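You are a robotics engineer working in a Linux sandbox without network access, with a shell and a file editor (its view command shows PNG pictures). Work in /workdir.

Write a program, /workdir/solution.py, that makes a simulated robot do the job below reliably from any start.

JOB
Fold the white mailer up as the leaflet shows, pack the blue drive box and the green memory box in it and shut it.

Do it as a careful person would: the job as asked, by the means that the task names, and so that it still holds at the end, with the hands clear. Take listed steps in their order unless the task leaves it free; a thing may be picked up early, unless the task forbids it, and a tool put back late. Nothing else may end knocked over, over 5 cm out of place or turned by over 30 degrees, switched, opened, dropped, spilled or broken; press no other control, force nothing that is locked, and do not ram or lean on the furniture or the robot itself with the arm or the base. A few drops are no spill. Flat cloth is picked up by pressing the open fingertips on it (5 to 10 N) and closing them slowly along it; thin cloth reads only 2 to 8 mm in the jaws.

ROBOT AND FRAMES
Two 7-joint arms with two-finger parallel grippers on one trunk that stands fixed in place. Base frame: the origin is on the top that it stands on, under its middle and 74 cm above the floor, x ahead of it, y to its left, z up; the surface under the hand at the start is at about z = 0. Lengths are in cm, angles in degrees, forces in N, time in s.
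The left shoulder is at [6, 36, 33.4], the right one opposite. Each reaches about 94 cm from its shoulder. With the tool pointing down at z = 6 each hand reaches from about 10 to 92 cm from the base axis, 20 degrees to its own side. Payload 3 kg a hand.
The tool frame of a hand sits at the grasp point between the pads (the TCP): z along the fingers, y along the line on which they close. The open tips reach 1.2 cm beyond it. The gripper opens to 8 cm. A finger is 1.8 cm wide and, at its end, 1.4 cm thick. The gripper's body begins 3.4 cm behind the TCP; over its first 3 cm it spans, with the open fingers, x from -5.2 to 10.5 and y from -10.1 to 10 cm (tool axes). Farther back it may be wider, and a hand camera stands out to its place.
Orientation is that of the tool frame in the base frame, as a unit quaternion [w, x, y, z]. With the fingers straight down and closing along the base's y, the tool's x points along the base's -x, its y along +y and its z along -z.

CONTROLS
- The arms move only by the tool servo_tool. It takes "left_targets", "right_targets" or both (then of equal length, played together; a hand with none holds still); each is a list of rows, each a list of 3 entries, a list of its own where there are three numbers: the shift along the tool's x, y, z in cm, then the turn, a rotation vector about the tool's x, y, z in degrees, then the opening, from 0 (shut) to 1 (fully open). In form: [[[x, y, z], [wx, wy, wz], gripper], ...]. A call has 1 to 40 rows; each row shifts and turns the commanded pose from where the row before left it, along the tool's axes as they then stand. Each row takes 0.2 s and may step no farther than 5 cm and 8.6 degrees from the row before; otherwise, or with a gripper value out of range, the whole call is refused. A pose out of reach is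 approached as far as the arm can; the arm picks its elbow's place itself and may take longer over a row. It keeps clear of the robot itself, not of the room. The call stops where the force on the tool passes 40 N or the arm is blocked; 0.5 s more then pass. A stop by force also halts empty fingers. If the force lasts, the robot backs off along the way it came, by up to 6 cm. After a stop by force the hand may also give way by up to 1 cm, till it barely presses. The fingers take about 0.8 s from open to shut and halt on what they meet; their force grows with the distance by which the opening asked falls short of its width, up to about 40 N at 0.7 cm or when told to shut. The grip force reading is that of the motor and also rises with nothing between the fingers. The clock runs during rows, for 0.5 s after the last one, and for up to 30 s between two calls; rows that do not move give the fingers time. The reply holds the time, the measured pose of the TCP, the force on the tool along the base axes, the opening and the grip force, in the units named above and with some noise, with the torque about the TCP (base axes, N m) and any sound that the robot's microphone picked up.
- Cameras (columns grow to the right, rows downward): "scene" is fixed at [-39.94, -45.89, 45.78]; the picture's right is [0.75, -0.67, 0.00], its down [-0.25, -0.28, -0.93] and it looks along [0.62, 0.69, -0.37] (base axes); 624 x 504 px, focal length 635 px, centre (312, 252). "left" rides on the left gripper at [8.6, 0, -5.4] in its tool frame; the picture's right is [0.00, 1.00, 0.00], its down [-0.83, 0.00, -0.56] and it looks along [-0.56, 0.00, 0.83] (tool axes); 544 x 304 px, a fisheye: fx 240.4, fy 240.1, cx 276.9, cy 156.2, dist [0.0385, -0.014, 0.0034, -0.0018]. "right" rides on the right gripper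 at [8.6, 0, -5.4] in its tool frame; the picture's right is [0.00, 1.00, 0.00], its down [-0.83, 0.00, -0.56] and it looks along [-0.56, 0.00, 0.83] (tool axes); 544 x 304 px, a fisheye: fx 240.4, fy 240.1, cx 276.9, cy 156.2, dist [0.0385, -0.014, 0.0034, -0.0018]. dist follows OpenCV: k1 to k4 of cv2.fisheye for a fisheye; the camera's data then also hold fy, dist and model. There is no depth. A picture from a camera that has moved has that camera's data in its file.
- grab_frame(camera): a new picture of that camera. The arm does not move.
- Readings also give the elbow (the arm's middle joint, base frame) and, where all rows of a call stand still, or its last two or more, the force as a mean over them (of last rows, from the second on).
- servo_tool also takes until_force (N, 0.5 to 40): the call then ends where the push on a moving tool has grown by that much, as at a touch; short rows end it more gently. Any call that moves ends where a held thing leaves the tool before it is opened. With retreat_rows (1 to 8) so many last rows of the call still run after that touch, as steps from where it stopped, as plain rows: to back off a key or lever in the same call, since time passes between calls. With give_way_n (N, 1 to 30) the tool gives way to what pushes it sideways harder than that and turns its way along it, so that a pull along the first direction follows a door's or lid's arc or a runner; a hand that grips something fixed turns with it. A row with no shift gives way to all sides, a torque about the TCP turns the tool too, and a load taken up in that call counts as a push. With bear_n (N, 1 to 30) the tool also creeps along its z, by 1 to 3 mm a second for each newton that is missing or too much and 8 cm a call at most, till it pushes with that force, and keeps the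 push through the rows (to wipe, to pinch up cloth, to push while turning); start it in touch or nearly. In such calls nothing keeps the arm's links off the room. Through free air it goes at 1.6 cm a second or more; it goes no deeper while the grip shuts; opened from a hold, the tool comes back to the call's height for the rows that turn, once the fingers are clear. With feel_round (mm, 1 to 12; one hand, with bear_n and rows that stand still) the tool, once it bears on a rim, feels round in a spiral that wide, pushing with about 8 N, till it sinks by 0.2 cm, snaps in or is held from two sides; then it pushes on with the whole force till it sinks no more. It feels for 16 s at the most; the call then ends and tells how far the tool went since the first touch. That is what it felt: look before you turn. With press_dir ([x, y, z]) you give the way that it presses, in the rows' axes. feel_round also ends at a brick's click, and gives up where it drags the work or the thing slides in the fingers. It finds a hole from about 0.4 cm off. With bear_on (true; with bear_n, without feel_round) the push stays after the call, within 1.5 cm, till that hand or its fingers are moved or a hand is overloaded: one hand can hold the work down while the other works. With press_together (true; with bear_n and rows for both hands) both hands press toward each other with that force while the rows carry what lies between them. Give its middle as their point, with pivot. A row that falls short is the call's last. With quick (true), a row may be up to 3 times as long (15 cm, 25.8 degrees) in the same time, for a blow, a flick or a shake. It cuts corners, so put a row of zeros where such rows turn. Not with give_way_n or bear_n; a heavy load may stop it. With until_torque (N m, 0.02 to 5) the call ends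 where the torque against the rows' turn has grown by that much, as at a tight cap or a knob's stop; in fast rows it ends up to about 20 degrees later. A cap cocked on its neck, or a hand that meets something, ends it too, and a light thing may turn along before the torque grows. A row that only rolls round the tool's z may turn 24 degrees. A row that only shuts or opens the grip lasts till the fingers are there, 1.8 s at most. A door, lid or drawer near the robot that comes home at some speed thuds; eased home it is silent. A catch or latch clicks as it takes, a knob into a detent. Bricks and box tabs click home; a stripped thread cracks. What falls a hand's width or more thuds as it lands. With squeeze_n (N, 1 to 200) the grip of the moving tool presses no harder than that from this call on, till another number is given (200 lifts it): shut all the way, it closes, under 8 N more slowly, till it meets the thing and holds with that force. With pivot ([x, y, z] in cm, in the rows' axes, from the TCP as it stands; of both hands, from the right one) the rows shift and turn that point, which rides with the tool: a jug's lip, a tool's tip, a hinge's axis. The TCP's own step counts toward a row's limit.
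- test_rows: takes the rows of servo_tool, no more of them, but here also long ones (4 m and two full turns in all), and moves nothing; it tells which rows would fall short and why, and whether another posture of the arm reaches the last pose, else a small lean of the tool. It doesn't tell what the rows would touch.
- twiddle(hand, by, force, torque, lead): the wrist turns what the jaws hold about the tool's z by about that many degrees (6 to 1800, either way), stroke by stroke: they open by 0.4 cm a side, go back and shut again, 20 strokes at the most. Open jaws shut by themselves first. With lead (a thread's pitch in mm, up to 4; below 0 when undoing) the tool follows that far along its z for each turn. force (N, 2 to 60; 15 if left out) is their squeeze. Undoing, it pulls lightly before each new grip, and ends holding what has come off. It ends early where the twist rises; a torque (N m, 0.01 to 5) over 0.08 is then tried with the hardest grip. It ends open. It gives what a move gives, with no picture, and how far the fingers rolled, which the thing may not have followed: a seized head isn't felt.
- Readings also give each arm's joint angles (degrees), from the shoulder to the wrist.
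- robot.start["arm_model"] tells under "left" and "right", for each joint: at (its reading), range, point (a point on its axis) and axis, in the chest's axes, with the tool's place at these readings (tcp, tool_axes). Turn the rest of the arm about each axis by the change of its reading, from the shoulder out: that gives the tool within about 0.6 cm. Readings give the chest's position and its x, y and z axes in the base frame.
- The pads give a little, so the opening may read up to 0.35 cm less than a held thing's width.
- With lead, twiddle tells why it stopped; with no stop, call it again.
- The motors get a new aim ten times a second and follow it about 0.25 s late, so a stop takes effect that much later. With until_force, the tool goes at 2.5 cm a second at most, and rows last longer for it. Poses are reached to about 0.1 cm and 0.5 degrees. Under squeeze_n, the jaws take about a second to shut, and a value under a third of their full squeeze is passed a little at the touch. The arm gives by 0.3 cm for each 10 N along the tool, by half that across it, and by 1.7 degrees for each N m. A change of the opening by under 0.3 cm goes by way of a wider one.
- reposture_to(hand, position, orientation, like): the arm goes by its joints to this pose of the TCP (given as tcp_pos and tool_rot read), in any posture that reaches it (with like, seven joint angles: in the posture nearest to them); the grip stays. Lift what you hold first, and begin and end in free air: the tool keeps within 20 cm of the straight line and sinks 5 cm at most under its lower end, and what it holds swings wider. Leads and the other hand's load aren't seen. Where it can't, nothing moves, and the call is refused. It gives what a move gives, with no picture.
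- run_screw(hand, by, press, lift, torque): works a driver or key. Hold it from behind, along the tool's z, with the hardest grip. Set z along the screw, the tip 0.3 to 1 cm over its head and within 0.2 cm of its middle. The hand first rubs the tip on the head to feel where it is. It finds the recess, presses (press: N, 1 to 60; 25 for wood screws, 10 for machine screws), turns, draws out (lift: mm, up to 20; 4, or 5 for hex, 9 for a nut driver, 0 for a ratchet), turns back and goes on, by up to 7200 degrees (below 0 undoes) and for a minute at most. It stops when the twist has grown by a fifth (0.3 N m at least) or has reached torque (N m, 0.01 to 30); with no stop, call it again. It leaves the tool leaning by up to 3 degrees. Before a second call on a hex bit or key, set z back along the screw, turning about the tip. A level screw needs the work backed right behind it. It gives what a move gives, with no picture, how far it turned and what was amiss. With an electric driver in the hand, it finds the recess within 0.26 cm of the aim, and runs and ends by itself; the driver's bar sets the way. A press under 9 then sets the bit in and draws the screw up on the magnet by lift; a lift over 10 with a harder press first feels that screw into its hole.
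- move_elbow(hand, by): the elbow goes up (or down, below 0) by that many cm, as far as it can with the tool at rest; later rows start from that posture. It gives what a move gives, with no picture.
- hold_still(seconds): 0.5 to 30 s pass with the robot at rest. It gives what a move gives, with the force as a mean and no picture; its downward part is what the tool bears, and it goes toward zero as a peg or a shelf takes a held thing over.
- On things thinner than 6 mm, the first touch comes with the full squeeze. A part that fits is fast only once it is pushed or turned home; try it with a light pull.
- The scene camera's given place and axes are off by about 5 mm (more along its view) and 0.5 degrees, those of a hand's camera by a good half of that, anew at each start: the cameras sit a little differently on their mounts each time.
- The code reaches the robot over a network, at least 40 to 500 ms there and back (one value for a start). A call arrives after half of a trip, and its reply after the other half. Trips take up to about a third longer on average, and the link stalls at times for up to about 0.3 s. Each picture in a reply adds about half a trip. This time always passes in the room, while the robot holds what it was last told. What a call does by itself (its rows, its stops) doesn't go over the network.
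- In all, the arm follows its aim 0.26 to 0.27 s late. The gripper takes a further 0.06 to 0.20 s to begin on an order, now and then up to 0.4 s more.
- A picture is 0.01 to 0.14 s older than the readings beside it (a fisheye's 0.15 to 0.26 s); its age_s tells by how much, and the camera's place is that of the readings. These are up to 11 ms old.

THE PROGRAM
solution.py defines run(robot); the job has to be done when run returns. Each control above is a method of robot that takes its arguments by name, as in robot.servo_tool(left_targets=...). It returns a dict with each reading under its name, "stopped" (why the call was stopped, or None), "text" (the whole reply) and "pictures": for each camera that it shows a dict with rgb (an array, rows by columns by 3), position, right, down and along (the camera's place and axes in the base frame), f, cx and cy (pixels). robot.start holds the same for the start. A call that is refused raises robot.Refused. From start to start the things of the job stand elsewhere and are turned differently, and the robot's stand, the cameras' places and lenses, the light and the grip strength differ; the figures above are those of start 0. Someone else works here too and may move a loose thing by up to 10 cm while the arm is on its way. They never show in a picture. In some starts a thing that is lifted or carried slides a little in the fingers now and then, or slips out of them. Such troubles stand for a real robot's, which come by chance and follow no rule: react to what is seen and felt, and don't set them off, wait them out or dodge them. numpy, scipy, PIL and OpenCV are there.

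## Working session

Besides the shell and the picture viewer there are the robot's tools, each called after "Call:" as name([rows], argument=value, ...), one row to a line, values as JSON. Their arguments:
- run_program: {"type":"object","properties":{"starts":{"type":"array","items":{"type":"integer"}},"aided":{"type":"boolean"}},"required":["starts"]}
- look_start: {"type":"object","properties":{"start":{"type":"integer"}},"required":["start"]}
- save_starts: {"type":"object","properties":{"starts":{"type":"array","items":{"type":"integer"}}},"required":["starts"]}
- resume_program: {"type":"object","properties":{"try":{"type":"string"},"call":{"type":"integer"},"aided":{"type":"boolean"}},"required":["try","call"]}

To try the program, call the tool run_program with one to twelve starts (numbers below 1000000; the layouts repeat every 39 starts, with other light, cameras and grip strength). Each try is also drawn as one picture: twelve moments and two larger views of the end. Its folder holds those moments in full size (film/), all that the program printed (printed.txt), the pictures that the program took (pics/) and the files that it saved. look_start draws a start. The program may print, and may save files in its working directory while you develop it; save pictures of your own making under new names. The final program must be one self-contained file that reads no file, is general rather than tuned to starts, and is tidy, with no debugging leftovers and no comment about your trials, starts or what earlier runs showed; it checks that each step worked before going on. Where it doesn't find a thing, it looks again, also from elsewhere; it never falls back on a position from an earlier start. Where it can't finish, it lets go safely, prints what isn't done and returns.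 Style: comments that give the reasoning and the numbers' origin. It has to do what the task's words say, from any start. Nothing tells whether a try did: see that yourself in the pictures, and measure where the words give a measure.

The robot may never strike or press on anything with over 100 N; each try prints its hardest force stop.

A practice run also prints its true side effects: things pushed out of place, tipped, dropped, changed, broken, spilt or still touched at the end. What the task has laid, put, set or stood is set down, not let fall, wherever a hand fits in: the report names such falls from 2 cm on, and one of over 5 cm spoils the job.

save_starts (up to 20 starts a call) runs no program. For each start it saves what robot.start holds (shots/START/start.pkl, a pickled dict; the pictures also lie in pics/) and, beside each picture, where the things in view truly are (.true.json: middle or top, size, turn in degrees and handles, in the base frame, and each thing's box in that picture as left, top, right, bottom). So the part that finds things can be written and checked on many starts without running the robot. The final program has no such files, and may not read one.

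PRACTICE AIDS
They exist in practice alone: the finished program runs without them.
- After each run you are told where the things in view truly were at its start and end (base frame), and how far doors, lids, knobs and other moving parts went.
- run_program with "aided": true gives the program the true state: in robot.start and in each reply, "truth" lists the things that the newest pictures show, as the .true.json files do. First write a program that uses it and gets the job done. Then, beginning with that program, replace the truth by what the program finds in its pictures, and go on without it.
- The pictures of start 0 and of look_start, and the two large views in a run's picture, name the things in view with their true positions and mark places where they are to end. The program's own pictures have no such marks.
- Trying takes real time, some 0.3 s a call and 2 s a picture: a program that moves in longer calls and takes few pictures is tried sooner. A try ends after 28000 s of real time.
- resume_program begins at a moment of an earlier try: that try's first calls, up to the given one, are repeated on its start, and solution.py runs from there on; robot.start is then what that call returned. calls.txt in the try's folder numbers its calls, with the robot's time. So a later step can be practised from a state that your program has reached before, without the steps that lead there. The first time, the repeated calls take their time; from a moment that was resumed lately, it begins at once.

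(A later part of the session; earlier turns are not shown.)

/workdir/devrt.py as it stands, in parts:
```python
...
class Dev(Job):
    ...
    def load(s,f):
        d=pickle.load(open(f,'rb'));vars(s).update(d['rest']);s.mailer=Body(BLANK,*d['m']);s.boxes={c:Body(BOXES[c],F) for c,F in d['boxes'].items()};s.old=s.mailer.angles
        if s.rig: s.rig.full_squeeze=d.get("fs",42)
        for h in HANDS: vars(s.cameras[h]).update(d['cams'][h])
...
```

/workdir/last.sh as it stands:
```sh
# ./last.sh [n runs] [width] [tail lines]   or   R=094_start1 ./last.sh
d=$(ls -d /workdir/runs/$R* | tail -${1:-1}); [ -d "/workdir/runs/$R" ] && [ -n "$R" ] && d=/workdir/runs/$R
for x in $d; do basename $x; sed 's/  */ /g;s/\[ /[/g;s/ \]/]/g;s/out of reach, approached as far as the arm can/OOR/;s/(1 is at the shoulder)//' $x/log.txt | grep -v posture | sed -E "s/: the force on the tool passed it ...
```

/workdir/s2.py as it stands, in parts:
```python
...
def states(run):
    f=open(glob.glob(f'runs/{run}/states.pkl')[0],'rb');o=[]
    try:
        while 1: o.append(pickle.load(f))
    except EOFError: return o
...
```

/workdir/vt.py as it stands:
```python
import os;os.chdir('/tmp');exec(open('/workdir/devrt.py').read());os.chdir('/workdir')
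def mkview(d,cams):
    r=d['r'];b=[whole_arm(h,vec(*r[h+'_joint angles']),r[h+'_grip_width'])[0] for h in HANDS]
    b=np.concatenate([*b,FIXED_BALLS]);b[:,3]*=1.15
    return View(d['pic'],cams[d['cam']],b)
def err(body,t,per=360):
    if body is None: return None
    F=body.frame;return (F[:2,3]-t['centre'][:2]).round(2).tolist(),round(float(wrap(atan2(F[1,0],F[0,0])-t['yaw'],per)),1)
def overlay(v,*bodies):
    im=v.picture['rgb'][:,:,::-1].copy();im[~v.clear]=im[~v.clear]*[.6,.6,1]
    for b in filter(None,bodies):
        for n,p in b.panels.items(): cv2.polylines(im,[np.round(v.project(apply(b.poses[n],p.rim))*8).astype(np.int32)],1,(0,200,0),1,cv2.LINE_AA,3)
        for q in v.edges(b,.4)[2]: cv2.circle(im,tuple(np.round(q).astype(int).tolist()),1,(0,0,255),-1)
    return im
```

```bash
cd /workdir && R=123_start1046 ./last.sh 1 170; cat runs/123_start1046/calls.txt | tail -45 | cut -c1-200; ls runs/123_start1046
```

```text
123_start1046
17 found [20. 4. 102.] [15. -24. -56.] [0. 22. 129.]
17 <transfer green R1.3 tilt42 [0. 22. 129.] [31. 28. 90.]
27 <drag blue [15. -24. -56.]
! 36 setting the blue box aside: the left hand met nothing where it should
CRASH Unfinished('finding the blue box') [('clear_zone', 56), ('attempt', 72), ('attempt', 43), ('<lambda>', 59), ('search_box', 160)]
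35 65.1 s servo_tool
36 66.5 s servo_tool
37 67.6 s servo_tool
38 69.0 s servo_tool
39 70.7 s servo_tool
40 72.4 s reposture_to
41 74.8 s reposture_to
42 76.6 s reposture_to
43 76.8 s grab_frame
44 78.6 s reposture_to
45 78.8 s grab_frame
46 80.5 s reposture_to
47 80.7 s grab_frame
48 82.8 s reposture_to
49 83.0 s grab_frame
50 85.7 s reposture_to
51 85.8 s grab_frame
52 87.6 s reposture_to
53 87.7 s grab_frame
54 89.7 s reposture_to
55 89.8 s grab_frame
56 92.6 s reposture_to
57 92.7 s grab_frame
58 95.1 s reposture_to
59 95.2 s grab_frame
60 97.5 s reposture_to
61 97.7 s grab_frame
62 101.2 s reposture_to
63 101.4 s grab_frame
64 103.9 s reposture_to
65 104.0 s grab_frame
66 106.4 s reposture_to
67 106.5 s grab_frame
68 110.1 s reposture_to
69 110.3 s grab_frame
70 112.5 s reposture_to
71 112.6 s grab_frame
72 114.8 s reposture_to
73 114.9 s grab_frame
74 117.8 s reposture_to
75 117.9 s grab_frame
76 120.1 s reposture_to
77 120.2 s grab_frame
78 122.4 s reposture_to
79 122.6 s grab_frame
calls.txt
film
film.png
job17.pkl
log.txt
pic005.pkl
pic007.pkl
pic010.pkl
pic012.pkl
pic014.pkl
pic017.pkl
pic021.pkl
pic027.pkl
pic029.pkl
pic043.pkl
pic045.pkl
pic047.pkl
pic049.pkl
pic051.pkl
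pic053.pkl
pic055.pkl
pic057.pkl
pic059.pkl
pic061.pkl
pic063.pkl
pic065.pkl
pic067.pkl
pic069.pkl
pic071.pkl
pic073.pkl
pic075.pkl
pic077.pkl
pic079.pkl
pics
printed.txt
solution.py
states.pkl
```

```bash
cd /workdir && cat s2.py pv.py devrt.py | cut -c1-220
```

```text
from vt import *
from plan import things
FA=(0,2,3,4,5,8,18,19,20,22,23,26,27,29,35,38)
def leafpts(s):
    t=things(s).get('mailer leaflet')
    if not t: return np.zeros((0,3))
    g=np.array([(x,-9.65+z*.51,z) for x in np.linspace(-21,21,22) for z in np.linspace(0,26.5,15)])
    return apply(on_table(*t['centre'][:2],t['yaw']),g)
LEAF=np.concatenate([leafpts(s) for s in FA]);BACK=np.array([(-5-z*.51,y,z) for y in range(-38,39,2) for z in range(0,27,2)])
FX=dict(A=cKDTree(LEAF),B=cKDTree(BACK),AB=cKDTree(np.r_[LEAF,BACK]))
b=Bench(None)
def rate(fam,spot,angs,w,stroke,hold=None,full=False):
    b.fixed=FX[fam];S=[Body(BLANK,on_table(*spot),a) for a in angs];b.mailer=S[0]
    pts=np.concatenate([s.points() for s in S]);c=b.fixed.query(pts,distance_upper_bound=5)[0].min();up=pts[pts[:,2]>.6]
    if len(up): c=min(c,gap(np.insert(up,3,0,1),FIXED_BALLS))
    if c<1: return -9
    r=b.plan(S[0].frame,w,stroke,hold,S)[::4]
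    return (round(c,1),*r) if full else round(float(max(min(r[0],c+.5),-8)),1)
def search(name,f,*ranges,top=6):
    t=time.time();R=sorted([(f(*p),*p) for p in product(*ranges)],key=lambda r:-r[0]);print(name,f'{time.time()-t:.0f}s',*[str(r).replace(' ','') for r in R[:top]]);return R
EB={('back ear',1):82,('back ear',-1):82};EF={('front ear',1):82,('front ear',-1):82}
def LK(s): return {('outer',s):90,('top',s):90,('inner',s):90}
BOX={**EB,**EF,**LK(1),**LK(-1),'back':84,'front':84};B45={**EB,'back':45};W45={**B45,**EF,'front':44};W90={**W45,'back':89,'front':89}
def ear(fam,spot,s,end,p,hp,hl,hx,st,hy=7.7):
    w='left' if s*sin(spot[2])>0 else 'right'
    return rate(fam,spot,st,w,fold_ear(s,end,0,p),bear_down(vec(-hx*s,hy*end,.3),attitude(-s,0,hl,hp)))
def wall(fam,spot,w,s,end,p0,p1,st): return rate(fam,spot,[{**st,('back' if end>0 else 'front'):a} for a in(10,45,93)],w,fold_wall(s,end,0,p0,p1))
def parts(h,q,o):
    p,u,l=arm_balls(h,vec(*q));hb=hand_balls(p,8);O=whole_arm(OTHER[h],vec(*o),8)[0];f=lambda a,b:round(float(gap(a,b)[0]),1)
    print(p[0,:3,3],'post u/l/h',f(u,POST_BALLS),f(l,POST_BALLS),f(hb,POST_BALLS),'ped',f(l,FIXED_BALLS[-14:]),f(hb,FIXED_BALLS[-14:]),'self',f(l,u[:,:4]),f(hb,u[:,:4]),'other',f(u,O),f(l,O),f(hb,O),'hand-fore',f(hb[:,:1
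def states(run):
    f=open(glob.glob(f'runs/{run}/states.pkl')[0],'rb');o=[]
    try:
        while 1: o.append(pickle.load(f))
    except EOFError: return o
def job(run,n):
    j=Job(None);Dev.load(j,glob.glob(f'/workdir/runs/{run}/job{n}.pkl')[0]);return j
def why(j,h,q,bodies=None):
    p,u,l=arm_balls(h,q);R=j.room(whole_arm(OTHER[h],j.rest[OTHER[h]],8),bodies);W=np.concatenate([u,l,hand_balls(p)],1);f=lambda a:round(float(np.min(a)),1)
    return dict(joint=f(joint_room(q)),self=f(gap(W[:,11:],u[:,:4])),fix=f(gap(W[:,11:],FIXED_BALLS)),other=f(gap(W,R.other_arm)),leaf=f(R.distance(R.fixed,W)),work=f(R.distance(R.work,W[:,:19])))
def sdbox(p,c,h):
    q=np.abs(p-c)-h;return norm(np.maximum(q,0))+np.minimum(q.max(-1),0)
def hand_sdf(p,w):
    "p in tool frame -> dict part: distances"
    x,y,z=p.T;ay=np.abs(y)-w/2
    o=np.interp(-z,[.5,1,1.5,2.3,3.5],[1.34,1.63,2.03,2.4,2.42]);i=np.interp(-z,[.6,.61,2.1],[0,.4,1.1]);hx=np.interp(-z,[.5,3],[.89,1.07])
    Z=0*z;S=lambda *a:np.stack([Z+v for v in a],1)
    return dict(fin=sdbox(S(x,ay,z),S(0,(o+i)/2,-1.14),S(hx,(o-i)/2,2.36)),
      body=sdbox(p,vec(0,0,-7.2),S(np.interp(-z,[3.4,4.8,10],[1.7,1.95,2.8]),np.interp(-z,[3.4,4.8,10],[9.3,10.1,10.3]),3.75)),
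      black=sdbox(p,vec(-3.6,0,-6),vec(1.6,1.6,1.6)),cam=norm(p-(9.1,0,-6.4))-2,wrist=np.maximum(np.hypot(x,y)-4.6,z+10))
def hgap(way,body,skip=(),top=3,only=None):
    I=inverse(way.pose);R=[]
    for n,p in body.panels.items():
        for k,d in hand_sdf(apply(I@body.poses[n],p.points),way.opening).items():
            if (k,short(n)) not in skip and (only is None or k in only): R.append((round(float(d.min()-p.half),2),k,short(n)))
    return sorted(R)[:top]
def MB(**k):
    N={short(n):n for n in BLANK};N['B']='back';return Body(BLANK,np.eye(4),BOX|{N[a]:v for a,v in k.items()})
def tr(run,a,b_,hs=HANDS):
    "hands in the mailer frame (of the last look) for calls a..b"
    d=glob.glob(f'runs/{run}')[0];jn=max(n for n in (int(os.path.basename(f)[3:-4]) for f in glob.glob(d+'/job*.pkl')) if n<=a)
    j=Job(None);Dev.load(j,f'{d}/job{jn}.pkl');I=inverse(j.mailer.frame);f=open(d+'/states.pkl','rb');R=Rig.__new__(Rig)
    try:
      while 1:
        R.reading=r=pickle.load(f)
        if a<=r['n']<=b_: print(re.sub(r' +',' ',' '.join([str(r['n'])]+[f"{h[0]}{(I@R.pose(h)@shift(0,0,TIP))[:3,3]} F{(R.force(h)@I[:3,:3].T).round().astype(int)} w{R.width(h):.1f}/{r[h+'_grip_force']:.0f}" for h in hs
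    except EOFError: pass
def mapim(j,extra=()):
    im=np.full(GRID.shape,40,np.uint8);im[j.table]=(60,60,160);im[j.free]=(200,200,200);im[j.zone]=im[j.zone]*(1,.8,.6)
    for c,b_ in j.boxes.items(): im[footprint(b_.points(),0)]=(255,0,0) if c=='blue' else (0,160,0)
    im[footprint(j.mailer.points(),0)]=255;im=cv2.resize(im,None,fx=4,fy=4,interpolation=0);P=lambda x,y:(int((y+75.5)*4),int((x+30.5)*4))
    for y in(36,-36):
        for r in(10,24,30): cv2.circle(im,P(6,y),r*4,(0,0,0))
    cv2.circle(im,P(0,0),20,(0,0,0))
    for x,y,c in extra: cv2.circle(im,P(x,y),2,c,-1)
    return im[::-1,::-1]
def views(j,run,ns):
    o=[]
    for n in ns:
        v=mkview(pickle.load(open(f'runs/{run}/pic{n:03d}.pkl','rb')),j.cameras);v.clear&=sample(np.float32(j.free),(v.ground-GRID[0,0])[...,1::-1])>.9;o.append(v.classify())
    return o
"python3 pv.py run:n run:n ... -> /tmp/a.png"
import sys,pickle,os
from PIL import Image
if os.path.exists('/tmp/a.png'): os.remove('/tmp/a.png')
A=[a.split(':') for a in sys.argv[1:]];A=[(r,int(n)) for r,ns in A for n in ns.split(',')]
im=Image.new('RGB',(544*min(len(A),2),304*((len(A)+1)//2)))
for k,(r,n) in enumerate(A): im.paste(Image.fromarray(pickle.load(open(f'/workdir/runs/{r}/pic{n:03d}.pkl','rb'))['pic']['rgb']),(k%2*544,k//2*304))
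im.save('/tmp/a.png')
"""development runtime: loads src/*.py into one namespace and adds logging"""
import glob,time,pickle,os
for _f in sorted(glob.glob(os.environ.get('SRC','/workdir/src')+'/*.py')): exec(compile(open(_f).read(),_f,'exec'))
np.set_printoptions(precision=1,suppress=True,linewidth=200)
LOG=open('log.txt','w');ST=open('states.pkl','wb')
def log(*a): print(*a,file=LOG,flush=True)
SH={'back wall':'back','front wall':'front','lid':'lid','tuck flap':'tuck'}
for _s,_n in((1,'right'),(-1,'left')):
    for _a,_b in(('back ear',)*2,('front ear',)*2,('inner wall','inner'),('outer wall','outer'),('wall top','top'),('lid wing','wing')): SH[f'{_n} {_a}']=(_b,_s)
def short(k): return k[:1].upper() if isinstance(k,str) else 'lr'[k[1]>0]+''.join(w[0] for w in k[0].split())
class Spy:
    N=0
    def __init__(s,robot,n=0):
        s.r=robot;s.start=robot.start;s.Refused=robot.Refused;s.n=n;s.T={};s.ang={};s.last=s.start
        if 'left_tcp_pos' not in s.start: s.start=s.hold_still(seconds=.5)
        s.note(s.start)
    def note(s,r):
        for t in r.get('truth',[]):
            s.T[t['name']]=t
            if 'now' in t: s.ang[SH[t['name'][13:]]]=t['now']
    def M(s): t=s.T['white mailer'];return on_table(*t['centre'][:2],t['yaw'])
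    def __getattr__(s,name):
        def f(**kw):
            try: r=getattr(s.r,name)(**kw)
            except s.Refused as e: log('  REFUSED',str(e)[:60],*([kw['hand'],s.last[kw['hand']+'_joint angles'],np.round(kw['like']).tolist(),s.last[OTHER[kw['hand']]+'_joint angles']] if 'like' in kw else []));raise
            s.n+=1;Spy.N=s.n;s.note(r)
            if name=='grab_frame':
                pickle.dump(dict(pic=r['pictures'][kw['camera']],cam=kw['camera'],r={k:v for k,v in s.last.items() if k!='pictures'},T=dict(s.T),ang=dict(s.ang)),open(f'pic{s.n:03d}.pkl','wb'))
            elif 'left_tcp_pos' in r:
                s.last=r;pickle.dump({'n':s.n,**{k:v for k,v in r.items() if k!='pictures'}},ST);ST.flush()
                if name=='reposture_to' and np.abs(vec(*kw['like'])-r[kw['hand']+'_joint angles']).max()>8: log('  posture',vec(*kw['like']),r[kw['hand']+'_joint angles'])
                for l in r['text'].split('\n'):
                    if not l.startswith(('time','left_','right_','chest','left joints allow','right joints allow','stops so far','hardest press')): log(f'  {s.n}>>',l[:130])
            return r
        return f
def A(d): return ' '.join(f'{short(k)}{v:.0f}' for k,v in d.items() if abs(v)>2.5)
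class Dev(Job):
    def __init__(s,robot,n=0):
        s.spy=Spy(robot,n);Job.__init__(s,Rig(s.spy));s.verbose=False
        rig=s.rig;feel=rig.feel
        def f(h,d,F):
            o=feel(h,d,F);s.felt.append(f'{h[0]}{F:.0f}:{o@d:.2f}');return o
        rig.feel=f;s.felt=[]
    def show(s,tag='',hs=HANDS):
        M=s.mailer.frame;I=inverse(M);r=s.rig;t=s.spy.T.get('white mailer')
        log(s.spy.n,tag,*[f'{h[0]}:{(I@r.pose(h)@shift(0,0,TIP))[:3,3]} F{(r.force(h)@M[:3,:3]).round()} w{r.width(h):.1f}' for h in hs if r.pose(h)[2,3]<26],*([spot_of(I@s.spy.M()) if norm(spot_of(I@s.spy.M())/(1,1,4))>
    def once(s): s.attempt=lambda w,step,done,look,tries=1: Job.attempt(s,w,step,done,look,tries)
    def delta(s):
        o=vars(s).setdefault('shown',dict(s.mailer.angles));d={k:v for k,v in s.spy.ang.items() if abs(v-o[k])>2.5};o.update(d);return ' '.join(f'{short(k)}{v:.0f}' for k,v in d.items())
    def look(s,*a,**k):
        try: o=Job.look(s,*a,**k)
        finally:
            m=s.mailer;t=s.spy.T.get('white mailer')
            log(s.spy.n,f't{s.rig.reading["time"]:.0f}',*s.felt,'see',spot_of(m.frame),A({k:v for k,v in m.angles.items() if abs(v-getattr(s,'old',{}).get(k,0))>2}),*(['| true',spot_of(inverse(m.frame)@s.spy.M()),' '.joi
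        s.save();return o
    def save(s): pickle.dump(dict(cams={h:vars(c) for h,c in s.cameras.items()},m=(s.mailer.frame,s.mailer.angles),boxes={c:b.frame for c,b in s.boxes.items()},fs=s.rig.full_squeeze,rest={k:v for k,v in vars(s).items() i
    def load(s,f):
        d=pickle.load(open(f,'rb'));vars(s).update(d['rest']);s.mailer=Body(BLANK,*d['m']);s.boxes={c:Body(BOXES[c],F) for c,F in d['boxes'].items()};s.old=s.mailer.angles
        if s.rig: s.rig.full_squeeze=d.get("fs",42)
        for h in HANDS: vars(s.cameras[h]).update(d['cams'][h])
    def find_things(s): Job.find_things(s);s.save();log(s.spy.n,'found',*[spot_of(b.frame).round() for b in(s.mailer,*s.boxes.values())])
    def take_places(s,p): s.felt.append(f'{p.hand} {p.rating:.1f}');Job.take_places(s,p)
    def transfer(s,c,p):
        log(s.spy.n,'<transfer',c,p.taking.hand,f'{p.rating:.1f} tilt{acos(-p.taking.stroke[0].pose[2,2]):.0f}',spot_of(p.taking.frame).round(),spot_of(p.putting.frame).round());Job.transfer(s,c,p)
    def draw_out(s,c): log(s.spy.n,'<drag',c,spot_of(s.boxes[c].frame).round());Job.draw_out(s,c)
    def attempt(s,what,step,*a,**k):
        n=[0]
        def st():
            n[0]+=1
            if n[0]>1 and what[:4] not in('movi','pack','sett'): log('! again',s.spy.n,what)
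            step()
        Job.attempt(s,what,st,*a,**k)
    def trace(s,every=3):
        "log after every few waypoints"
        rig=s.rig;play=Rig.play.__get__(rig)
        def f(h,ways):
            if len(ways)==1: return play(h,ways)
            cut=[k for k in range(1,len(ways)) if ways[k].opening!=ways[k-1].opening or not np.allclose(ways[k].pose,ways[k-1].pose)][every-1::every]
            for a,b in zip([0]+cut,cut+[len(ways)]):
                play(h,ways[a:b])
                if ways: s.show(f'w{b-1} o{rig.force(OTHER[h])[2]:.0f}',[h])
        rig.play=f if every else play
def resume(robot,run,n):
    j=Dev(robot,n);j.load(glob.glob(f'/workdir/runs/{run}/job{n}.pkl')[0]);return j
def guard(f):
    def run(robot):
        global print
        import traceback,builtins
        print=lambda *a,**k: builtins.print(*a,**k) if k else log('!',Spy.N,*[str(x)[:110] for x in a])
        try: f(robot)
        except Exception as e: log('CRASH',repr(e),[(x.name,x.lineno) for x in traceback.extract_tb(e.__traceback__)[-5:]])
    return run
def roll_test(j,side,dx=0,dy=0,every=0):
    a=j.mailer.angles;F=j.mailer.frame
    hold=hold_walls(-1,a['back'],a['front']) if side==1 else hold_front(1,a['front'])
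    st=[w._replace(pose=shift(dx*side,dy,0)@w.pose) for w in roll_side(side,a['outer',side],a['top',side])]
    p=j.plan_fold(F,[Task(side,st,hold)],[{'back':84,'front':84}])
    feel=j.rig.feel
    def f(h,d,N):
        o=feel(h,d,N);j.show(f'feel{N} c{j.rig.clicks}',[h]);return o
    j.rig.feel=f
    if every: j.trace(every)
    j.carry_out(p);j.show('end')
def spoil_roll():
    "the first roll is made without its lock"
    real=roll_side;n=[0]
    def f(side,o,t):
        s=real(side,o,t)
        if t<35:
            k=next(i for i,w in enumerate(s) if w.squeeze==200);s=s[:k+3]+s[k+2:k+3]*100+s[-4:]
        return s
    globals()['roll_side']=f
def cut_once(name,k):
    "the first stroke of this kind is broken off after k waypoints"
    real=globals()[name];perf=Rig.perform;st=[1]
    def f(*a):
        s=real(*a);s[k]=s[k]._replace(stride=s[k].stride+1e-4);return s
    def p(rig,h,F,s,e=None):
        i=[i for i,w in enumerate(s) if abs(w.stride*100%1-.01)<1e-3]
        if i and st: st.pop();perf(rig,h,F,s[:i[0]+1]);raise Mishap('forced')
        perf(rig,h,F,s,e)
    globals()[name]=f;Rig.perform=p
```

```bash
cd /workdir && cat src/f_see.py
```

```text
# ---------------------------------------------------------------- seeing
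# The table is grey-blue, and ratios of colours do not change in shadows.  So things are found
# by their outlines against the table's colour, and models are fitted to these outlines.

CAMERA_MOUNT = shift(8.6, 0, -5.4) @ ry(-34) @ rz(90)  # in the tool frame; x right, y down
GRID = np.mgrid[-30:71.0, -75:76.0, 0:1.0][..., 0].transpose(1, 2, 0)  # the table, cm by cm


def sample(image, pixels):
    pixels = np.asarray(pixels, np.float32)
    flat = pixels.reshape(len(pixels), -1, 2)
    return cv2.remap(image, flat, None, cv2.INTER_LINEAR).reshape(pixels.shape[:-1])


def disc(radius):
    return cv2.getStructuringElement(cv2.MORPH_ELLIPSE, (2 * radius + 1,) * 2)


class Camera:
    """What is learnt about a hand's camera: its mounting error and its colour of the table."""

    def __init__(self):
        self.error, self.table_hue = np.eye(4), None


class View:
    """One picture of a hand's camera, with the parts of the robot that hide things in it."""

    def __init__(self, picture, camera, balls):
        self.picture, self.camera = picture, camera
        self.stated = np.eye(4)
        self.stated[:3] = np.array([picture[k] for k in ("right", "down", "along", "position")]).T
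        self.rgb = cv2.GaussianBlur(picture["rgb"].astype(np.float32), (0, 0), 0.7) + 4
        red, green, blue = np.log(self.rgb).transpose(2, 0, 1)
        self.hue = np.stack([blue - red, green - (blue + red) / 2], -1)
        rays = self.rays()
        self.ground = self.stated[:3, 3] - rays * self.stated[2, 3] / np.minimum(rays[..., 2:], -0.05)
        # The picture's circle ends 60 degrees off its axis.
        self.clear = rays @ self.stated[:3, 2] > cos(57)
        for ball in balls:
            toward = ball[:3] - self.stated[:3, 3]
            self.clear &= rays @ toward < np.sqrt(max(toward @ toward - ball[3] ** 2, 0)) + (
                99 if norm(toward) < ball[3] + 3 else 0)

    def rays(self):
        p = self.picture
        rows, columns = np.indices(self.rgb.shape[:2])
        x, y = (columns - p["cx"]) / p["f"], (rows - p["cy"]) / p["fy"]
        radius = np.hypot(x, y) + 1e-9
        angles = np.linspace(0, 1.4, 200)
        angle = np.interp(radius, self.distorted(angles), angles)
        rays = np.stack([x / radius * np.sin(angle), y / radius * np.sin(angle), np.cos(angle)], -1)
        return rays @ self.stated[:3, :3].T

    def distorted(self, angle):
        return angle * np.polyval([*self.picture["dist"][::-1], 1], angle ** 2)

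    def project(self, points):
        p, pose = self.picture, self.stated @ self.camera.error
        local = (points - pose[:3, 3]) @ pose[:3, :3]
        radius = norm(local[..., :2]) + 1e-9
        scale = self.distorted(np.minimum(np.arctan2(radius, local[..., 2]), 1.45)) / radius
        return local[..., :2] * scale[..., None] * (p["f"], p["fy"]) + (p["cx"], p["cy"])

    def shows(self, middle, radius):
        """Whether a disc round this point is in clear view."""
        ring = middle + radius * np.array([(cos(a), sin(a), 0) for a in range(0, 360, 30)])
        return sample(np.float32(self.clear), self.project(ring)).mean() > 0.7

    def table_hues(self):
        """Hues of what lies in the strip ahead of the robot, most of which is table."""
        strip = (np.abs(self.ground[..., 0] - 19) < 14) & (np.abs(self.ground[..., 1]) < 40)
        return self.hue[strip & self.clear]

    def classify(self):
        blue, green = self.camera.table_hue
        self.off = self.hue - self.camera.table_hue
        # White card lies 0.3 off the table's hue, and the table varies by 0.04.
        self.thing = np.clip((norm(self.off) - 0.07) / 0.14, 0, 1).astype(np.float32)
        # This measure is linear in the light, so blur does not shift its edges.
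        table = unit(np.exp(vec(-blue / 2, green, blue / 2)))
        self.contrast = norm(self.rgb - dot(self.rgb, table)[..., None] * table).astype(np.float32)
        self.evidence = (2 * self.thing - 1) * self.clear
        return self

    def coloured(self, colour):
        """Pixels with the print of the blue or the green box."""
        if colour == "green":
            return (self.off[..., 1] > 0.2) & self.clear
        return (self.off[..., 0] > 0.35) & (self.rgb[..., 2] > 1.15 * self.rgb[..., 1]) & self.clear

    def cover(self, body):
        mask = np.zeros(self.clear.shape, np.uint8)
        for name, panel in body.panels.items():
            layers = np.linspace(-panel.half, panel.half, 2 + int(panel.half * 5))
            rims = apply(body.poses[name], panel.rim + np.outer(layers, (0, 0, 1))[:, None])
            for rim in np.round(self.project(rims) * 8).astype(np.int32):
                cv2.fillPoly(mask, [rim], 1, shift=3)
        return mask

    def edges(self, body, reach):
        """Pair points on the body's outline with the edges seen within `reach` cm of them."""
        index, local, world, across = [], [], [], []
        for k, (name, panel) in enumerate(body.panels.items()):
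            pose = body.poses[name]
            sight = apply(inverse(pose), self.stated[:3, 3]) - panel.rim
            normal = unit(np.cross(panel.tangents, sight))
            normal *= np.where(dot(normal, panel.outward) < 0, -1, 1)[:, None]
            points = panel.rim + np.outer(np.sign(normal[:, 2]), (0, 0, panel.half))
            index.append([k] * len(points))
            local.append(points)
            world.append(apply(pose, points))
            across.append(normal @ pose[:3, :3].T)
        index, local, world, across = map(np.concatenate, (index, local, world, across))
        pixels = self.project(world)
        across = (self.project(world + 0.01 * across) - pixels) / 0.01
        scale, across = norm(across) + 1e-6, unit(across)
        steps = np.arange(-26, 27.0)
        ray = pixels[:, None] + across[:, None] * steps[:, None]
        cover, clear, thing, contrast = (sample(image.astype(np.float32), ray) for image in (
            self.cover(body), self.clear, self.thing, self.contrast))
        outline = (cover[:, 29:33].max(1) == 0) & (clear[:, 24:31].min(1) > 0.9)
        # An edge has the thing on its inner side and the table 3 to 4 pixels farther out.
        fall = contrast[:, 3:-5] - contrast[:, 5:-3]
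        steps = steps[4:-4]
        is_edge = ((thing[:, 3:-5] > 0.6) & (np.maximum(thing[:, 7:-1] - 0.3, thing[:, 8:]) < 0.4)
                   & (np.minimum(clear[:, 2:-6], clear[:, 8:]) > 0.9)
                   & (np.abs(steps) <= np.maximum(reach * scale, 2)[:, None]))
        best = np.argmax(fall * is_edge, 1)
        weight = np.maximum(fall, 1e-6) ** 2 * (np.abs(steps - steps[best][:, None]) <= 2)
        found = pixels + across * (weight @ steps / weight.sum(1))[:, None]
        keep = outline & is_edge.any(1)
        return index[keep], local[keep], found[keep], across[keep], outline.sum()


def refine(model, spread, views, reaches=(1.5, 0.8, 0.4)):
    """Fit model(values), a body, to the edges in the views.  `spread` tells how far each value
    may be from zero.  Returns the body and the share of its outline that was seen."""
    spread = vec(*spread)
    values = 0 * spread

    def misses(values, matches):
        body = model(values)
        poses = np.array([body.poses[name] for name in body.panels])
        result = []
        for view, (index, local, found, across, _) in zip(views, matches):
            world = np.einsum("nij,nj->ni", poses[index, :3, :3], local) + poses[index, :3, 3]
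            result.append(dot(view.project(world) - found, across))
        return np.concatenate(result)

    for reach in reaches:
        matches = [view.edges(model(values), reach) for view in views]
        for _ in range(3):  # Gauss-Newton, with little weight on edges that do not belong
            miss = misses(values, matches)
            slope = np.array([(misses(values + step, matches) - miss) / 0.01
                              for step in np.diag(0.01 * spread)])
            weight = 0.3 / (1 + (miss / (3 * reach)) ** 2)
            values = values - spread * np.linalg.solve(
                slope * weight @ slope.T + np.eye(len(values)),
                slope * weight @ miss + values / spread)
    seen = np.sum(np.abs(misses(values, matches)) < 2.5)
    return model(values), seen / max(sum(match[-1] for match in matches), 20)


def climb(score, body, size):
    """Shift and turn the body, in ever smaller steps, for as long as its score rises."""
    best = score(body)
    while size > 0.3:
        steps = np.diag(vec(1, 1, 3) * size)
        tries = [body.moved(*step) for step in (*steps, *-steps)]
        scores = [score(other) for other in tries]
        if max(scores) > best:
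            best, body = max(scores), tries[np.argmax(scores)]
        else:
            size /= 2
    return body


def plan_view(views, image_of, height=0):
    """Mean over the views of image_of(view), seen from above on GRID, and where it was seen."""
    total = count = 0
    for view in views:
        pixels = view.project(GRID + (0, 0, height))
        clear = sample(view.clear.astype(np.float32), pixels) > 0.99
        total = total + clear * sample(image_of(view).astype(np.float32), pixels)
        count = count + clear
    return (total / np.maximum(count, 1)).astype(np.float32), count > 0


def footprint(points, margin):
    mask = np.zeros(GRID.shape[:2], np.uint8)
    cells = np.round(points[:, :2] - GRID[0, 0, :2]).astype(int)
    mask[tuple(np.clip(cells, 0, np.subtract(mask.shape, 1)).T)] = 1
    return cv2.dilate(mask, disc(margin)) > 0


def distance_from(cells):
    return cv2.distanceTransform(np.uint8(~cells), cv2.DIST_L2, 5)


def find_blank(views):
    """Slide the flat blank's shape, with a rim of table round it, over the whole plan view."""
    plan = np.pad(plan_view(views, lambda view: view.evidence)[0], 31)
    best = (-np.inf,)
    for yaw in range(0, 360, 4):
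        shape = np.zeros((63, 63), np.uint8)
        for panel in BLANK.values():
            rim = apply(rz(yaw), panel.rim)[:, 1::-1] + 31
            cv2.fillPoly(shape, [np.round(rim * 8).astype(np.int32)], 1, shift=3)
        rim = cv2.dilate(shape, disc(3)) - shape
        template = (shape / shape.sum() - rim / rim.sum()).astype(np.float32)
        scores = cv2.matchTemplate(plan, template, cv2.TM_CCORR)
        x, y, _ = GRID.reshape(-1, 3)[scores.argmax()]
        best = max(best, (scores.max(), x, y, yaw))
    return Body(BLANK, on_table(*best[1:]))


def calibrate(mailer, views, cameras):
    """The blank lies still while the cameras move, which reveals how they sit on their mounts."""
    def model(values):
        for camera, error in zip(cameras, values[3:].reshape(-1, 6)):
            camera.error = shift(*error[:3]) @ turn(error[3:])
        return mailer.moved(*values[:3])

    return refine(model, [3, 3, 8] + [0.3] * 6 * len(cameras), views, (2, 1, 0.5, 0.4))


def find_box(colour, views, mailer, others, allowed):
    """The box of this colour in the allowed cells of GRID, or None.  If it has slipped from a
    hand, it may stand on its edge or lie on the mailer's rim."""
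    plan = plan_view(views, lambda view: view.coloured(colour), 1.2)[0] * allowed
    plan = cv2.blur(plan, (5, 5))
    x, y, _ = GRID.reshape(-1, 3)[plan.argmax()]
    views = sorted(views, key=lambda view: norm(view.stated[:3, 3] - (x, y, 0)))
    views = [view for view in views if view.shows(vec(x, y, 1), 0)][:3]
    if plan.max() < 0.1 or not views:  # the print fills half the window, or a quarter in glare
        return None
    gains = []
    for view in views:
        gain = view.evidence.copy()
        for other in (mailer, *others):
            gain[(view.cover(other) > 0) & (gain > 0)] = 0
        gains.append(gain + 2 * view.coloured(colour))

    def score(box):
        return sum(cv2.sumElems(gain * view.cover(box))[0] for view, gain in zip(views, gains))

    def fitted(model, level):
        boxes = [Body(model, shift(x, y, level) @ rz(yaw) @ shift(along, 0.8, 0))
                 for yaw, along in product(range(0, 360, 15), (-3, 0, 3))]
        return climb(score, max(boxes, key=score), 2)

    boxes = [fitted(BOXES[colour], 0), fitted(ON_EDGE[colour], 0), fitted(BOXES[colour], RIM)]
    over_mailer = np.all(np.abs(apply(inverse(mailer.frame), boxes[2].frame[:3, 3])[:2]) < (9.3, 6.4))
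    box = max(boxes if over_mailer and mailer.angles["inner", -1] > 75 else boxes[:2], key=score)
    box, seen = refine(lambda values: box.moved(*values), (1, 1, 6), views, (0.8, 0.4))
    # Where it lies over the mailer, its outline does not show.
    over_table = np.mean(~footprint(mailer.points(), 1)[footprint(box.points(), 0)])
    return box if seen >= 0.4 * over_table else None


def learn_table(camera, views):
    """The table is the bluest thing of any size ahead of the robot."""
    hues = np.concatenate([view.table_hues() for view in views if view.camera is camera])
    camera.table_hue = np.median(hues[hues[:, 0] > np.percentile(hues[:, 0], 85) - 0.12], 0)


def find_table(views):
    """The cells of GRID in the table's rectangle, and those where bare table was seen."""
    bare = plan_view(views, lambda view: view.thing < 0.3)[0] > 0.2
    bare = cv2.morphologyEx(bare.astype(np.uint8), cv2.MORPH_OPEN, disc(2))
    _, labels, statistics, _ = cv2.connectedComponentsWithStats(bare)
    ahead = (np.abs(GRID[..., 0] - 19) < 14) & (np.abs(GRID[..., 1]) < 40)
    parts = [k for k in np.unique(labels[ahead]) if k and statistics[k, cv2.CC_STAT_AREA] > 100]
    cells = GRID[np.isin(labels, parts)]
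    low, high = np.percentile(cells, (0.3, 99.7), axis=0)
    return np.all((GRID >= low) & (GRID <= high), -1), bare > 0


def obstacle_points(cells):
    """Points that fill other things on these cells.  Their height can't be seen.  Large ones are
    taken to rise away from the robot as the leaflet on its stand does, small ones to be like a mug."""
    image = cells.astype(np.float32)
    depth = sum(sample(image, (GRID - k * unit(GRID) - GRID[0, 0])[..., 1::-1]) for k in range(1, 15))
    is_small = distance_from(distance_from(~cells) > 7) > 12
    height = np.maximum(2 * depth, 12 * is_small)
    return np.concatenate([GRID[cells & (height >= z)] + (0, 0, z) for z in range(0, 28, 3)])


def agreement(views, body):
    """How much better the body explains the pictures than bare table does."""
    return sum(cv2.sumElems(view.evidence * view.cover(body))[0] for view in views)


def fit_mailer(guesses, views, unsure):
    """Find the mailer near the best of these guesses.  The creases in `unsure` may be at any angle;
    the others are only let creep a little."""
    def score(body):
        return agreement(views, body)

    mailer = max((climb(score, guess, 4) for guess in guesses), key=score)
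    for name in unsure:
        # Where the outline does not tell, the believed angle stays.
        believed = mailer.angles[name]
        mailer = max((mailer.folded({name: angle}) for angle in (believed, *range(0, 97, 6))),
                     key=lambda body: score(body) - 0.6 * abs(body.angles[name] - believed))
    mailer = climb(score, mailer, 1)
    if mailer.angles["inner", 1] > 75:  # a locked side fixes the walls
        loose = ["lid"] + [name for name in ("tuck", ("wing", 1), ("wing", -1)) if mailer.angles[name] > 5]
        loose += ["back"] * int(mailer.angles["lid"] > 15)  # but a hand on the lid may draw that one in
    else:
        loose = [name for name in ("front", "back") if mailer.angles[name] > 5]
    loose += [(name, side) for side in (1, -1) for name in ("outer", "inner")
              if 20 < mailer.angles["inner", side] < 75]
    loose = list(dict.fromkeys([*loose, *unsure]))

    def model(values):
        angles = {name: mailer.angles[name] + change for name, change in zip(loose, values[3:])}
        return Body(BLANK, mailer.frame @ on_table(*values[:3]), mailer.angles | angles)

    return refine(model, [1, 1, 4] + [6 if name in unsure else 2 for name in loose], views)


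def print_inside(view, mailer, colour):
    """The points in the open mailer that show this box's print, if they make up 3 square cm and
    none is seen beyond the rim.  Gloss washes it out in there, so it is compared with the card."""
    def seen(image, points):
        return sample(np.float32(image), view.project(apply(mailer.frame, points)))

    channel, least = (0, 0.35) if colour == "blue" else (1, 0.09)
    inside = np.mgrid[-7:7.1:0.5, -4.5:4.6:0.5, 2.5:3].reshape(3, -1).T
    hues = seen(view.hue[..., channel], inside)
    inside = inside[hues - np.median(hues) > least]
    rim = np.mgrid[-10:11, -8:7, RIM:7].reshape(3, -1).T
    rim = rim[(np.abs(rim[:, 0]) > 8.5) | (rim[:, 1] < -6.5)]
    return list(inside) if len(inside) > 12 and seen(view.coloured(colour), rim).sum() < 2 else []
```

```bash
cd /workdir && python3 pv.py 123_start1046:29,43,51,53 && cat > t2.py <<'E'
from s2 import *
for r in states('123_start1046'):
    if 26<=r['n']<=42: print(r['n'],r['time'],np.round(r['left_tcp_pos'],1),np.round(r['left_contact_force']),np.round(r['right_tcp_pos'],1),[(t['name'][:5],np.round(t['centre'],1).tolist(),t.get('yaw')) for t in r.get('truth',[]) if 'box' in t['name']])
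for n in (17,27,29,43,45,47,49,51,53,55):
    d=pickle.load(open(f'runs/123_start1046/pic{n:03d}.pkl','rb'));print(n,d['cam'],np.round(d['pic']['position']),[(k[:5],np.round(t['centre'],1).tolist(),t.get('yaw')) for k,t in d['T'].items() if 'blue' in k])
E
python3 t2.py
```

```text
26 45.7 [31.1 44.  36.7] [1. 0. 1.] [31.  25.4 10.1] [('blue ', [15.4, -24.5, 0.8], 125.0), ('green', [31.0, 28.3, 0.8], -90.0)]
28 50.5 [31.1 44.  36.7] [ 0. -0.  0.] [17.  -7.2 27.7] [('blue ', [15.4, -24.5, 0.8], 125.0), ('green', [31.0, 28.3, 0.8], -90.0)]
30 53.9 [31.1 44.  36.7] [ 0. -0.  0.] [ 31.1 -44.   36.8] [('blue ', [15.4, -24.5, 0.8], 125.0), ('green', [31.0, 28.3, 0.8], -90.0)]
31 55.7 [35.8 17.1 20.8] [ 1. -0.  1.] [ 31.1 -44.   36.8] [('blue ', [15.4, -24.5, 0.8], 125.0), ('green', [31.0, 28.3, 0.8], -90.0)]
32 58.1 [ 15.8 -24.5   7.2] [-0. -1.  0.] [ 31.1 -44.   36.8] [('blue ', [11.4, -30.9, 0.8], 119.0), ('green', [31.0, 28.3, 0.8], -90.0)]
33 62.2 [ 15.8 -24.3   2.9] [-0.  0.  0.] [ 31.1 -44.   36.8] [('blue ', [11.4, -30.9, 0.8], 119.0), ('green', [31.0, 28.3, 0.8], -90.0)]
34 63.6 [ 15.8 -24.4   2.6] [-0.  1.  0.] [ 31.1 -44.   36.8] [('blue ', [11.4, -30.9, 0.8], 119.0), ('green', [31.0, 28.3, 0.8], -90.0)]
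35 65.1 [ 15.7 -24.5   2.3] [ 0.  0. -0.] [ 31.1 -44.   36.8] [('blue ', [11.4, -30.9, 0.8], 119.0), ('green', [31.0, 28.3, 0.8], -90.0)]
36 66.5 [ 15.8 -24.4   2. ] [1. 0. 1.] [ 31.1 -44.   36.8] [('blue ', [11.4, -30.9, 0.8], 119.0), ('green', [31.0, 28.3, 0.8], -90.0)]
37 67.6 [ 15.8 -24.4   2. ] [ 0. -0.  0.] [ 31.1 -44.   36.8] [('blue ', [11.4, -30.9, 0.8], 119.0), ('green', [31.0, 28.3, 0.8], -90.0)]
38 69.0 [ 15.8 -24.4   4. ] [-0. -1.  0.] [ 31.1 -44.   36.8] [('blue ', [11.4, -30.9, 0.8], 119.0), ('green', [31.0, 28.3, 0.8], -90.0)]
39 70.7 [ 18.1 -23.4   8.3] [-0.  0. -0.] [ 31.1 -44.   36.8] [('blue ', [11.4, -30.9, 0.8], 119.0), ('green', [31.0, 28.3, 0.8], -90.0)]
40 72.4 [28.9 -0.8  8.6] [ 0. -1. -0.] [ 31.1 -44.   36.8] [('blue ', [11.4, -30.9, 0.8], 119.0), ('green', [31.0, 28.3, 0.8], -90.0)]
41 74.8 [31.1 44.  36.7] [-0.  0.  0.] [ 31.1 -44.   36.7] [('blue ', [11.4, -30.9, 0.8], 119.0), ('green', [31.0, 28.3, 0.8], -90.0)]
42 76.6 [31.1 44.  36.7] [-0.  1. -1.] [ 32.4 -24.7  27.7] [('blue ', [11.4, -30.9, 0.8], 119.0), ('green', [31.0, 28.3, 0.8], -90.0)]
17 right [20. -0. 36.] [('blue ', [15.4, -24.5, 0.8], 125.0)]
27 right [31. 28. 20.] [('blue ', [15.4, -24.5, 0.8], 125.0)]
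29 right [ 17. -11.  37.] [('blue ', [15.4, -24.5, 0.8], 125.0)]
43 right [ 28. -25.  37.] [('blue ', [11.4, -30.9, 0.8], 119.0)]
45 left [27. 44. 46.] [('blue ', [11.4, -30.9, 0.8], 119.0)]
47 left [22. 24. 40.] [('blue ', [11.4, -30.9, 0.8], 119.0)]
49 left [26.  8. 40.] [('blue ', [11.4, -30.9, 0.8], 119.0)]
51 right [ 27. -44.  46.] [('blue ', [11.4, -30.9, 0.8], 119.0)]
53 right [ 22. -24.  40.] [('blue ', [11.4, -30.9, 0.8], 119.0)]
55 right [26. -8. 40.] [('blue ', [11.4, -30.9, 0.8], 119.0)]
```

View /tmp/a.png

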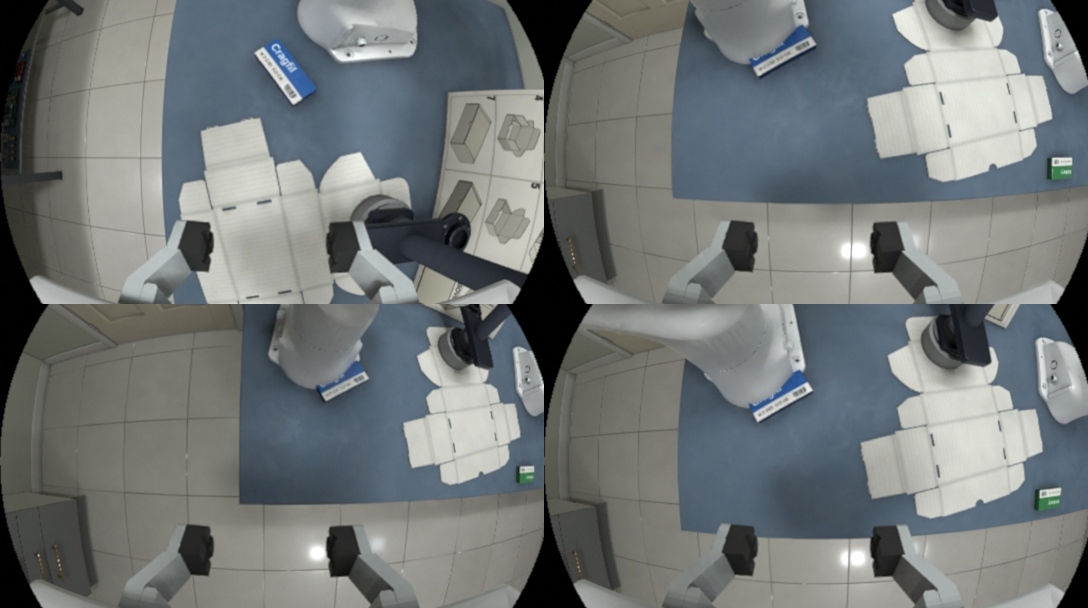

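```bash
cd /workdir && R=123_start1050 ./last.sh 1 200 14; cat > t2.py <<'E'
from s2 import *
for r in states('123_start1050'):
    if 226<=r['n']<=240: print(r['n'],r['time'],np.round(r['left_tcp_pos'],1),np.round(r['left_contact_force']),r['left_grip_width'],np.round(r['left_joint angles']),np.round(r['left_elbow']),[(t['name'][:5],np.round(t['centre'],1).tolist(),t.get('yaw')) for t in r.get('truth',[]) if 'green' in t['name']], r['stopped'])
r=states('123_start1050')[5]
for t in r['truth']: 
    if 'white' not in t['name']: print(t)
E
python3 t2.py
```

```text
123_start1050
 172>> heard: click, click
182 t484 L2.8 l22:0.56 see [29.5 -9.7 97.2] F84 B84 ro90 rt90 ri90 | lfe80
188 t497 L2.8 see [26.8 4.8 95.4] | lfe80
205 t540 R2.8 see [26.8 4.9 95.4] lo27 | lt4 lo22
 215>> heard: click, click
227 t592 R1.8 r22:0.53 see [26.6 4.8 95.6] lo90 lt90 li90 |
227 <transfer green L1.6 tilt0 [35. 25. -1.] [27. 5. 96.]
 236>> the left forearm leant on something, up to 24 N
 236>> stopped in row 11 (left hand): the arm was blocked (forearm on something outside); the commanded pose is now the measured one
 237>> heard: thud
 237>> stopped in row 17 (left hand): the held thing left the tool; the commanded pose is now the measured one
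! 240 packing the green box: stopped in row 11 (left hand): the arm was blocked (forearm on something outside); the 
245 t636 L2.7 see [26.6 4.8 95.4] |
CRASH Unfinished('finding the green box') [('pack', 221), ('attempt', 72), ('attempt', 43), ('look', 215), ('search_box', 160)]
226 591.9 [31.1 44.  36.7] [-0.  0. -0.] 3.2 [-16. -30.   3. 141.  -6. 102. -13.] [-2. 33. 65.] [('green', [34.9, 25.1, 0.8], -180.0)] None
228 594.2 [31.1 44.  36.7] [-1. -0.  0.] 7.95 [-16. -30.   3. 141.  -6. 102. -13.] [-2. 33. 65.] [('green', [34.9, 25.1, 0.8], -180.0)] None
229 597.5 [31.1 44.  36.7] [ 0. -0.  0.] 7.95 [-16. -30.   3. 141.  -6. 102. -13.] [-2. 33. 65.] [('green', [34.9, 25.1, 0.8], -180.0)] None
230 600.6 [34.9 24.9  9.3] [ 1. -0. -0.] 7.95 [-49. -16.  84. 168.  51.  21. -14.] [ 7. 24. 64.] [('green', [34.9, 25.1, 0.8], -180.0)] None
232 605.2 [35.3 24.9  5.2] [0. 0. 0.] 4.47 [-92. -16. 129. 164.  64.  14. -26.] [13. 23. 62.] [('green', [35.0, 24.9, 4.4], 180.0)] None
233 607.6 [37.8 16.8 13.4] [ 0.  1. -1.] 4.41 [-33. -13.  69. 160.  35.  29. -48.] [ 6. 27. 65.] [('green', [37.6, 16.9, 11.9], 128.0)] None
234 610.0 [36.   9.7 16.4] [ 0. -0. -0.] 4.41 [-18. -13.  61. 154.  30.  37. -88.] [ 6. 28. 65.] [('green', [36.0, 9.9, 14.9], 76.0)] None
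235 613.0 [27.9  5.1 11.1] [ 0. -0. -0.] 4.41 [  -8.    2.   61.  157.   13.   27. -132.] [11. 29. 65.] [('green', [28.0, 5.1, 9.3], 5.0)] None
236 616.4 [26.8  4.8  5.8] [0. 1. 0.] 4.41 [   4.   16.   44.  157.  -17.   17. -110.] [20. 29. 62.] [('green', [26.9, 4.8, 4.0], 6.0)] stopped in row 11 (left hand): the arm was blocked (forearm on something outside); the commanded pose is now the measured one
237 620.3 [36.2  9.9 16.4] [ 1. -1. -1.] 0.0 [-24. -15.  66. 154.  34.  38. -89.] [ 5. 27. 65.] [('green', [55.2, 13.1, -73.2], -100.0)] stopped in row 17 (left hand): the held thing left the tool; the commanded pose is now the measured one
238 621.1 [36.2  9.9 16.4] [ 0. -0. -0.] 0.0 [-24. -15.  66. 154.  34.  38. -89.] [ 5. 27. 65.] [('green', [55.2, 13.1, -73.2], -100.0)] None
239 625.1 [34.9 24.9  5.1] [-0. -0. -0.] 0.0 [-87. -17. 126. 164.  67.  15. -28.] [12. 22. 62.] [('green', [55.2, 13.1, -73.2], -100.0)] None
240 630.0 [35.2 25.1  9.7] [ 0.  0. -0.] 5.24 [-47. -17.  81. 168.  49.  22. -14.] [ 6. 25. 64.] [('green', [55.2, 13.1, -73.2], -100.0)] None
{'name': 'blue drive box', 'centre': [28.5, -40.4, 0.8], 'size': [10.5, 4.5, 1.6], 'yaw': -138.0, 'tilt': 0, 'foot_top_z': [0.0, 1.6]}
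{'name': 'green memory box', 'centre': [19.2, 21.4, 0.8], 'size': [8.8, 4.6, 1.6], 'yaw': -157.0, 'tilt': 0, 'foot_top_z': [0.0, 1.6]}
```

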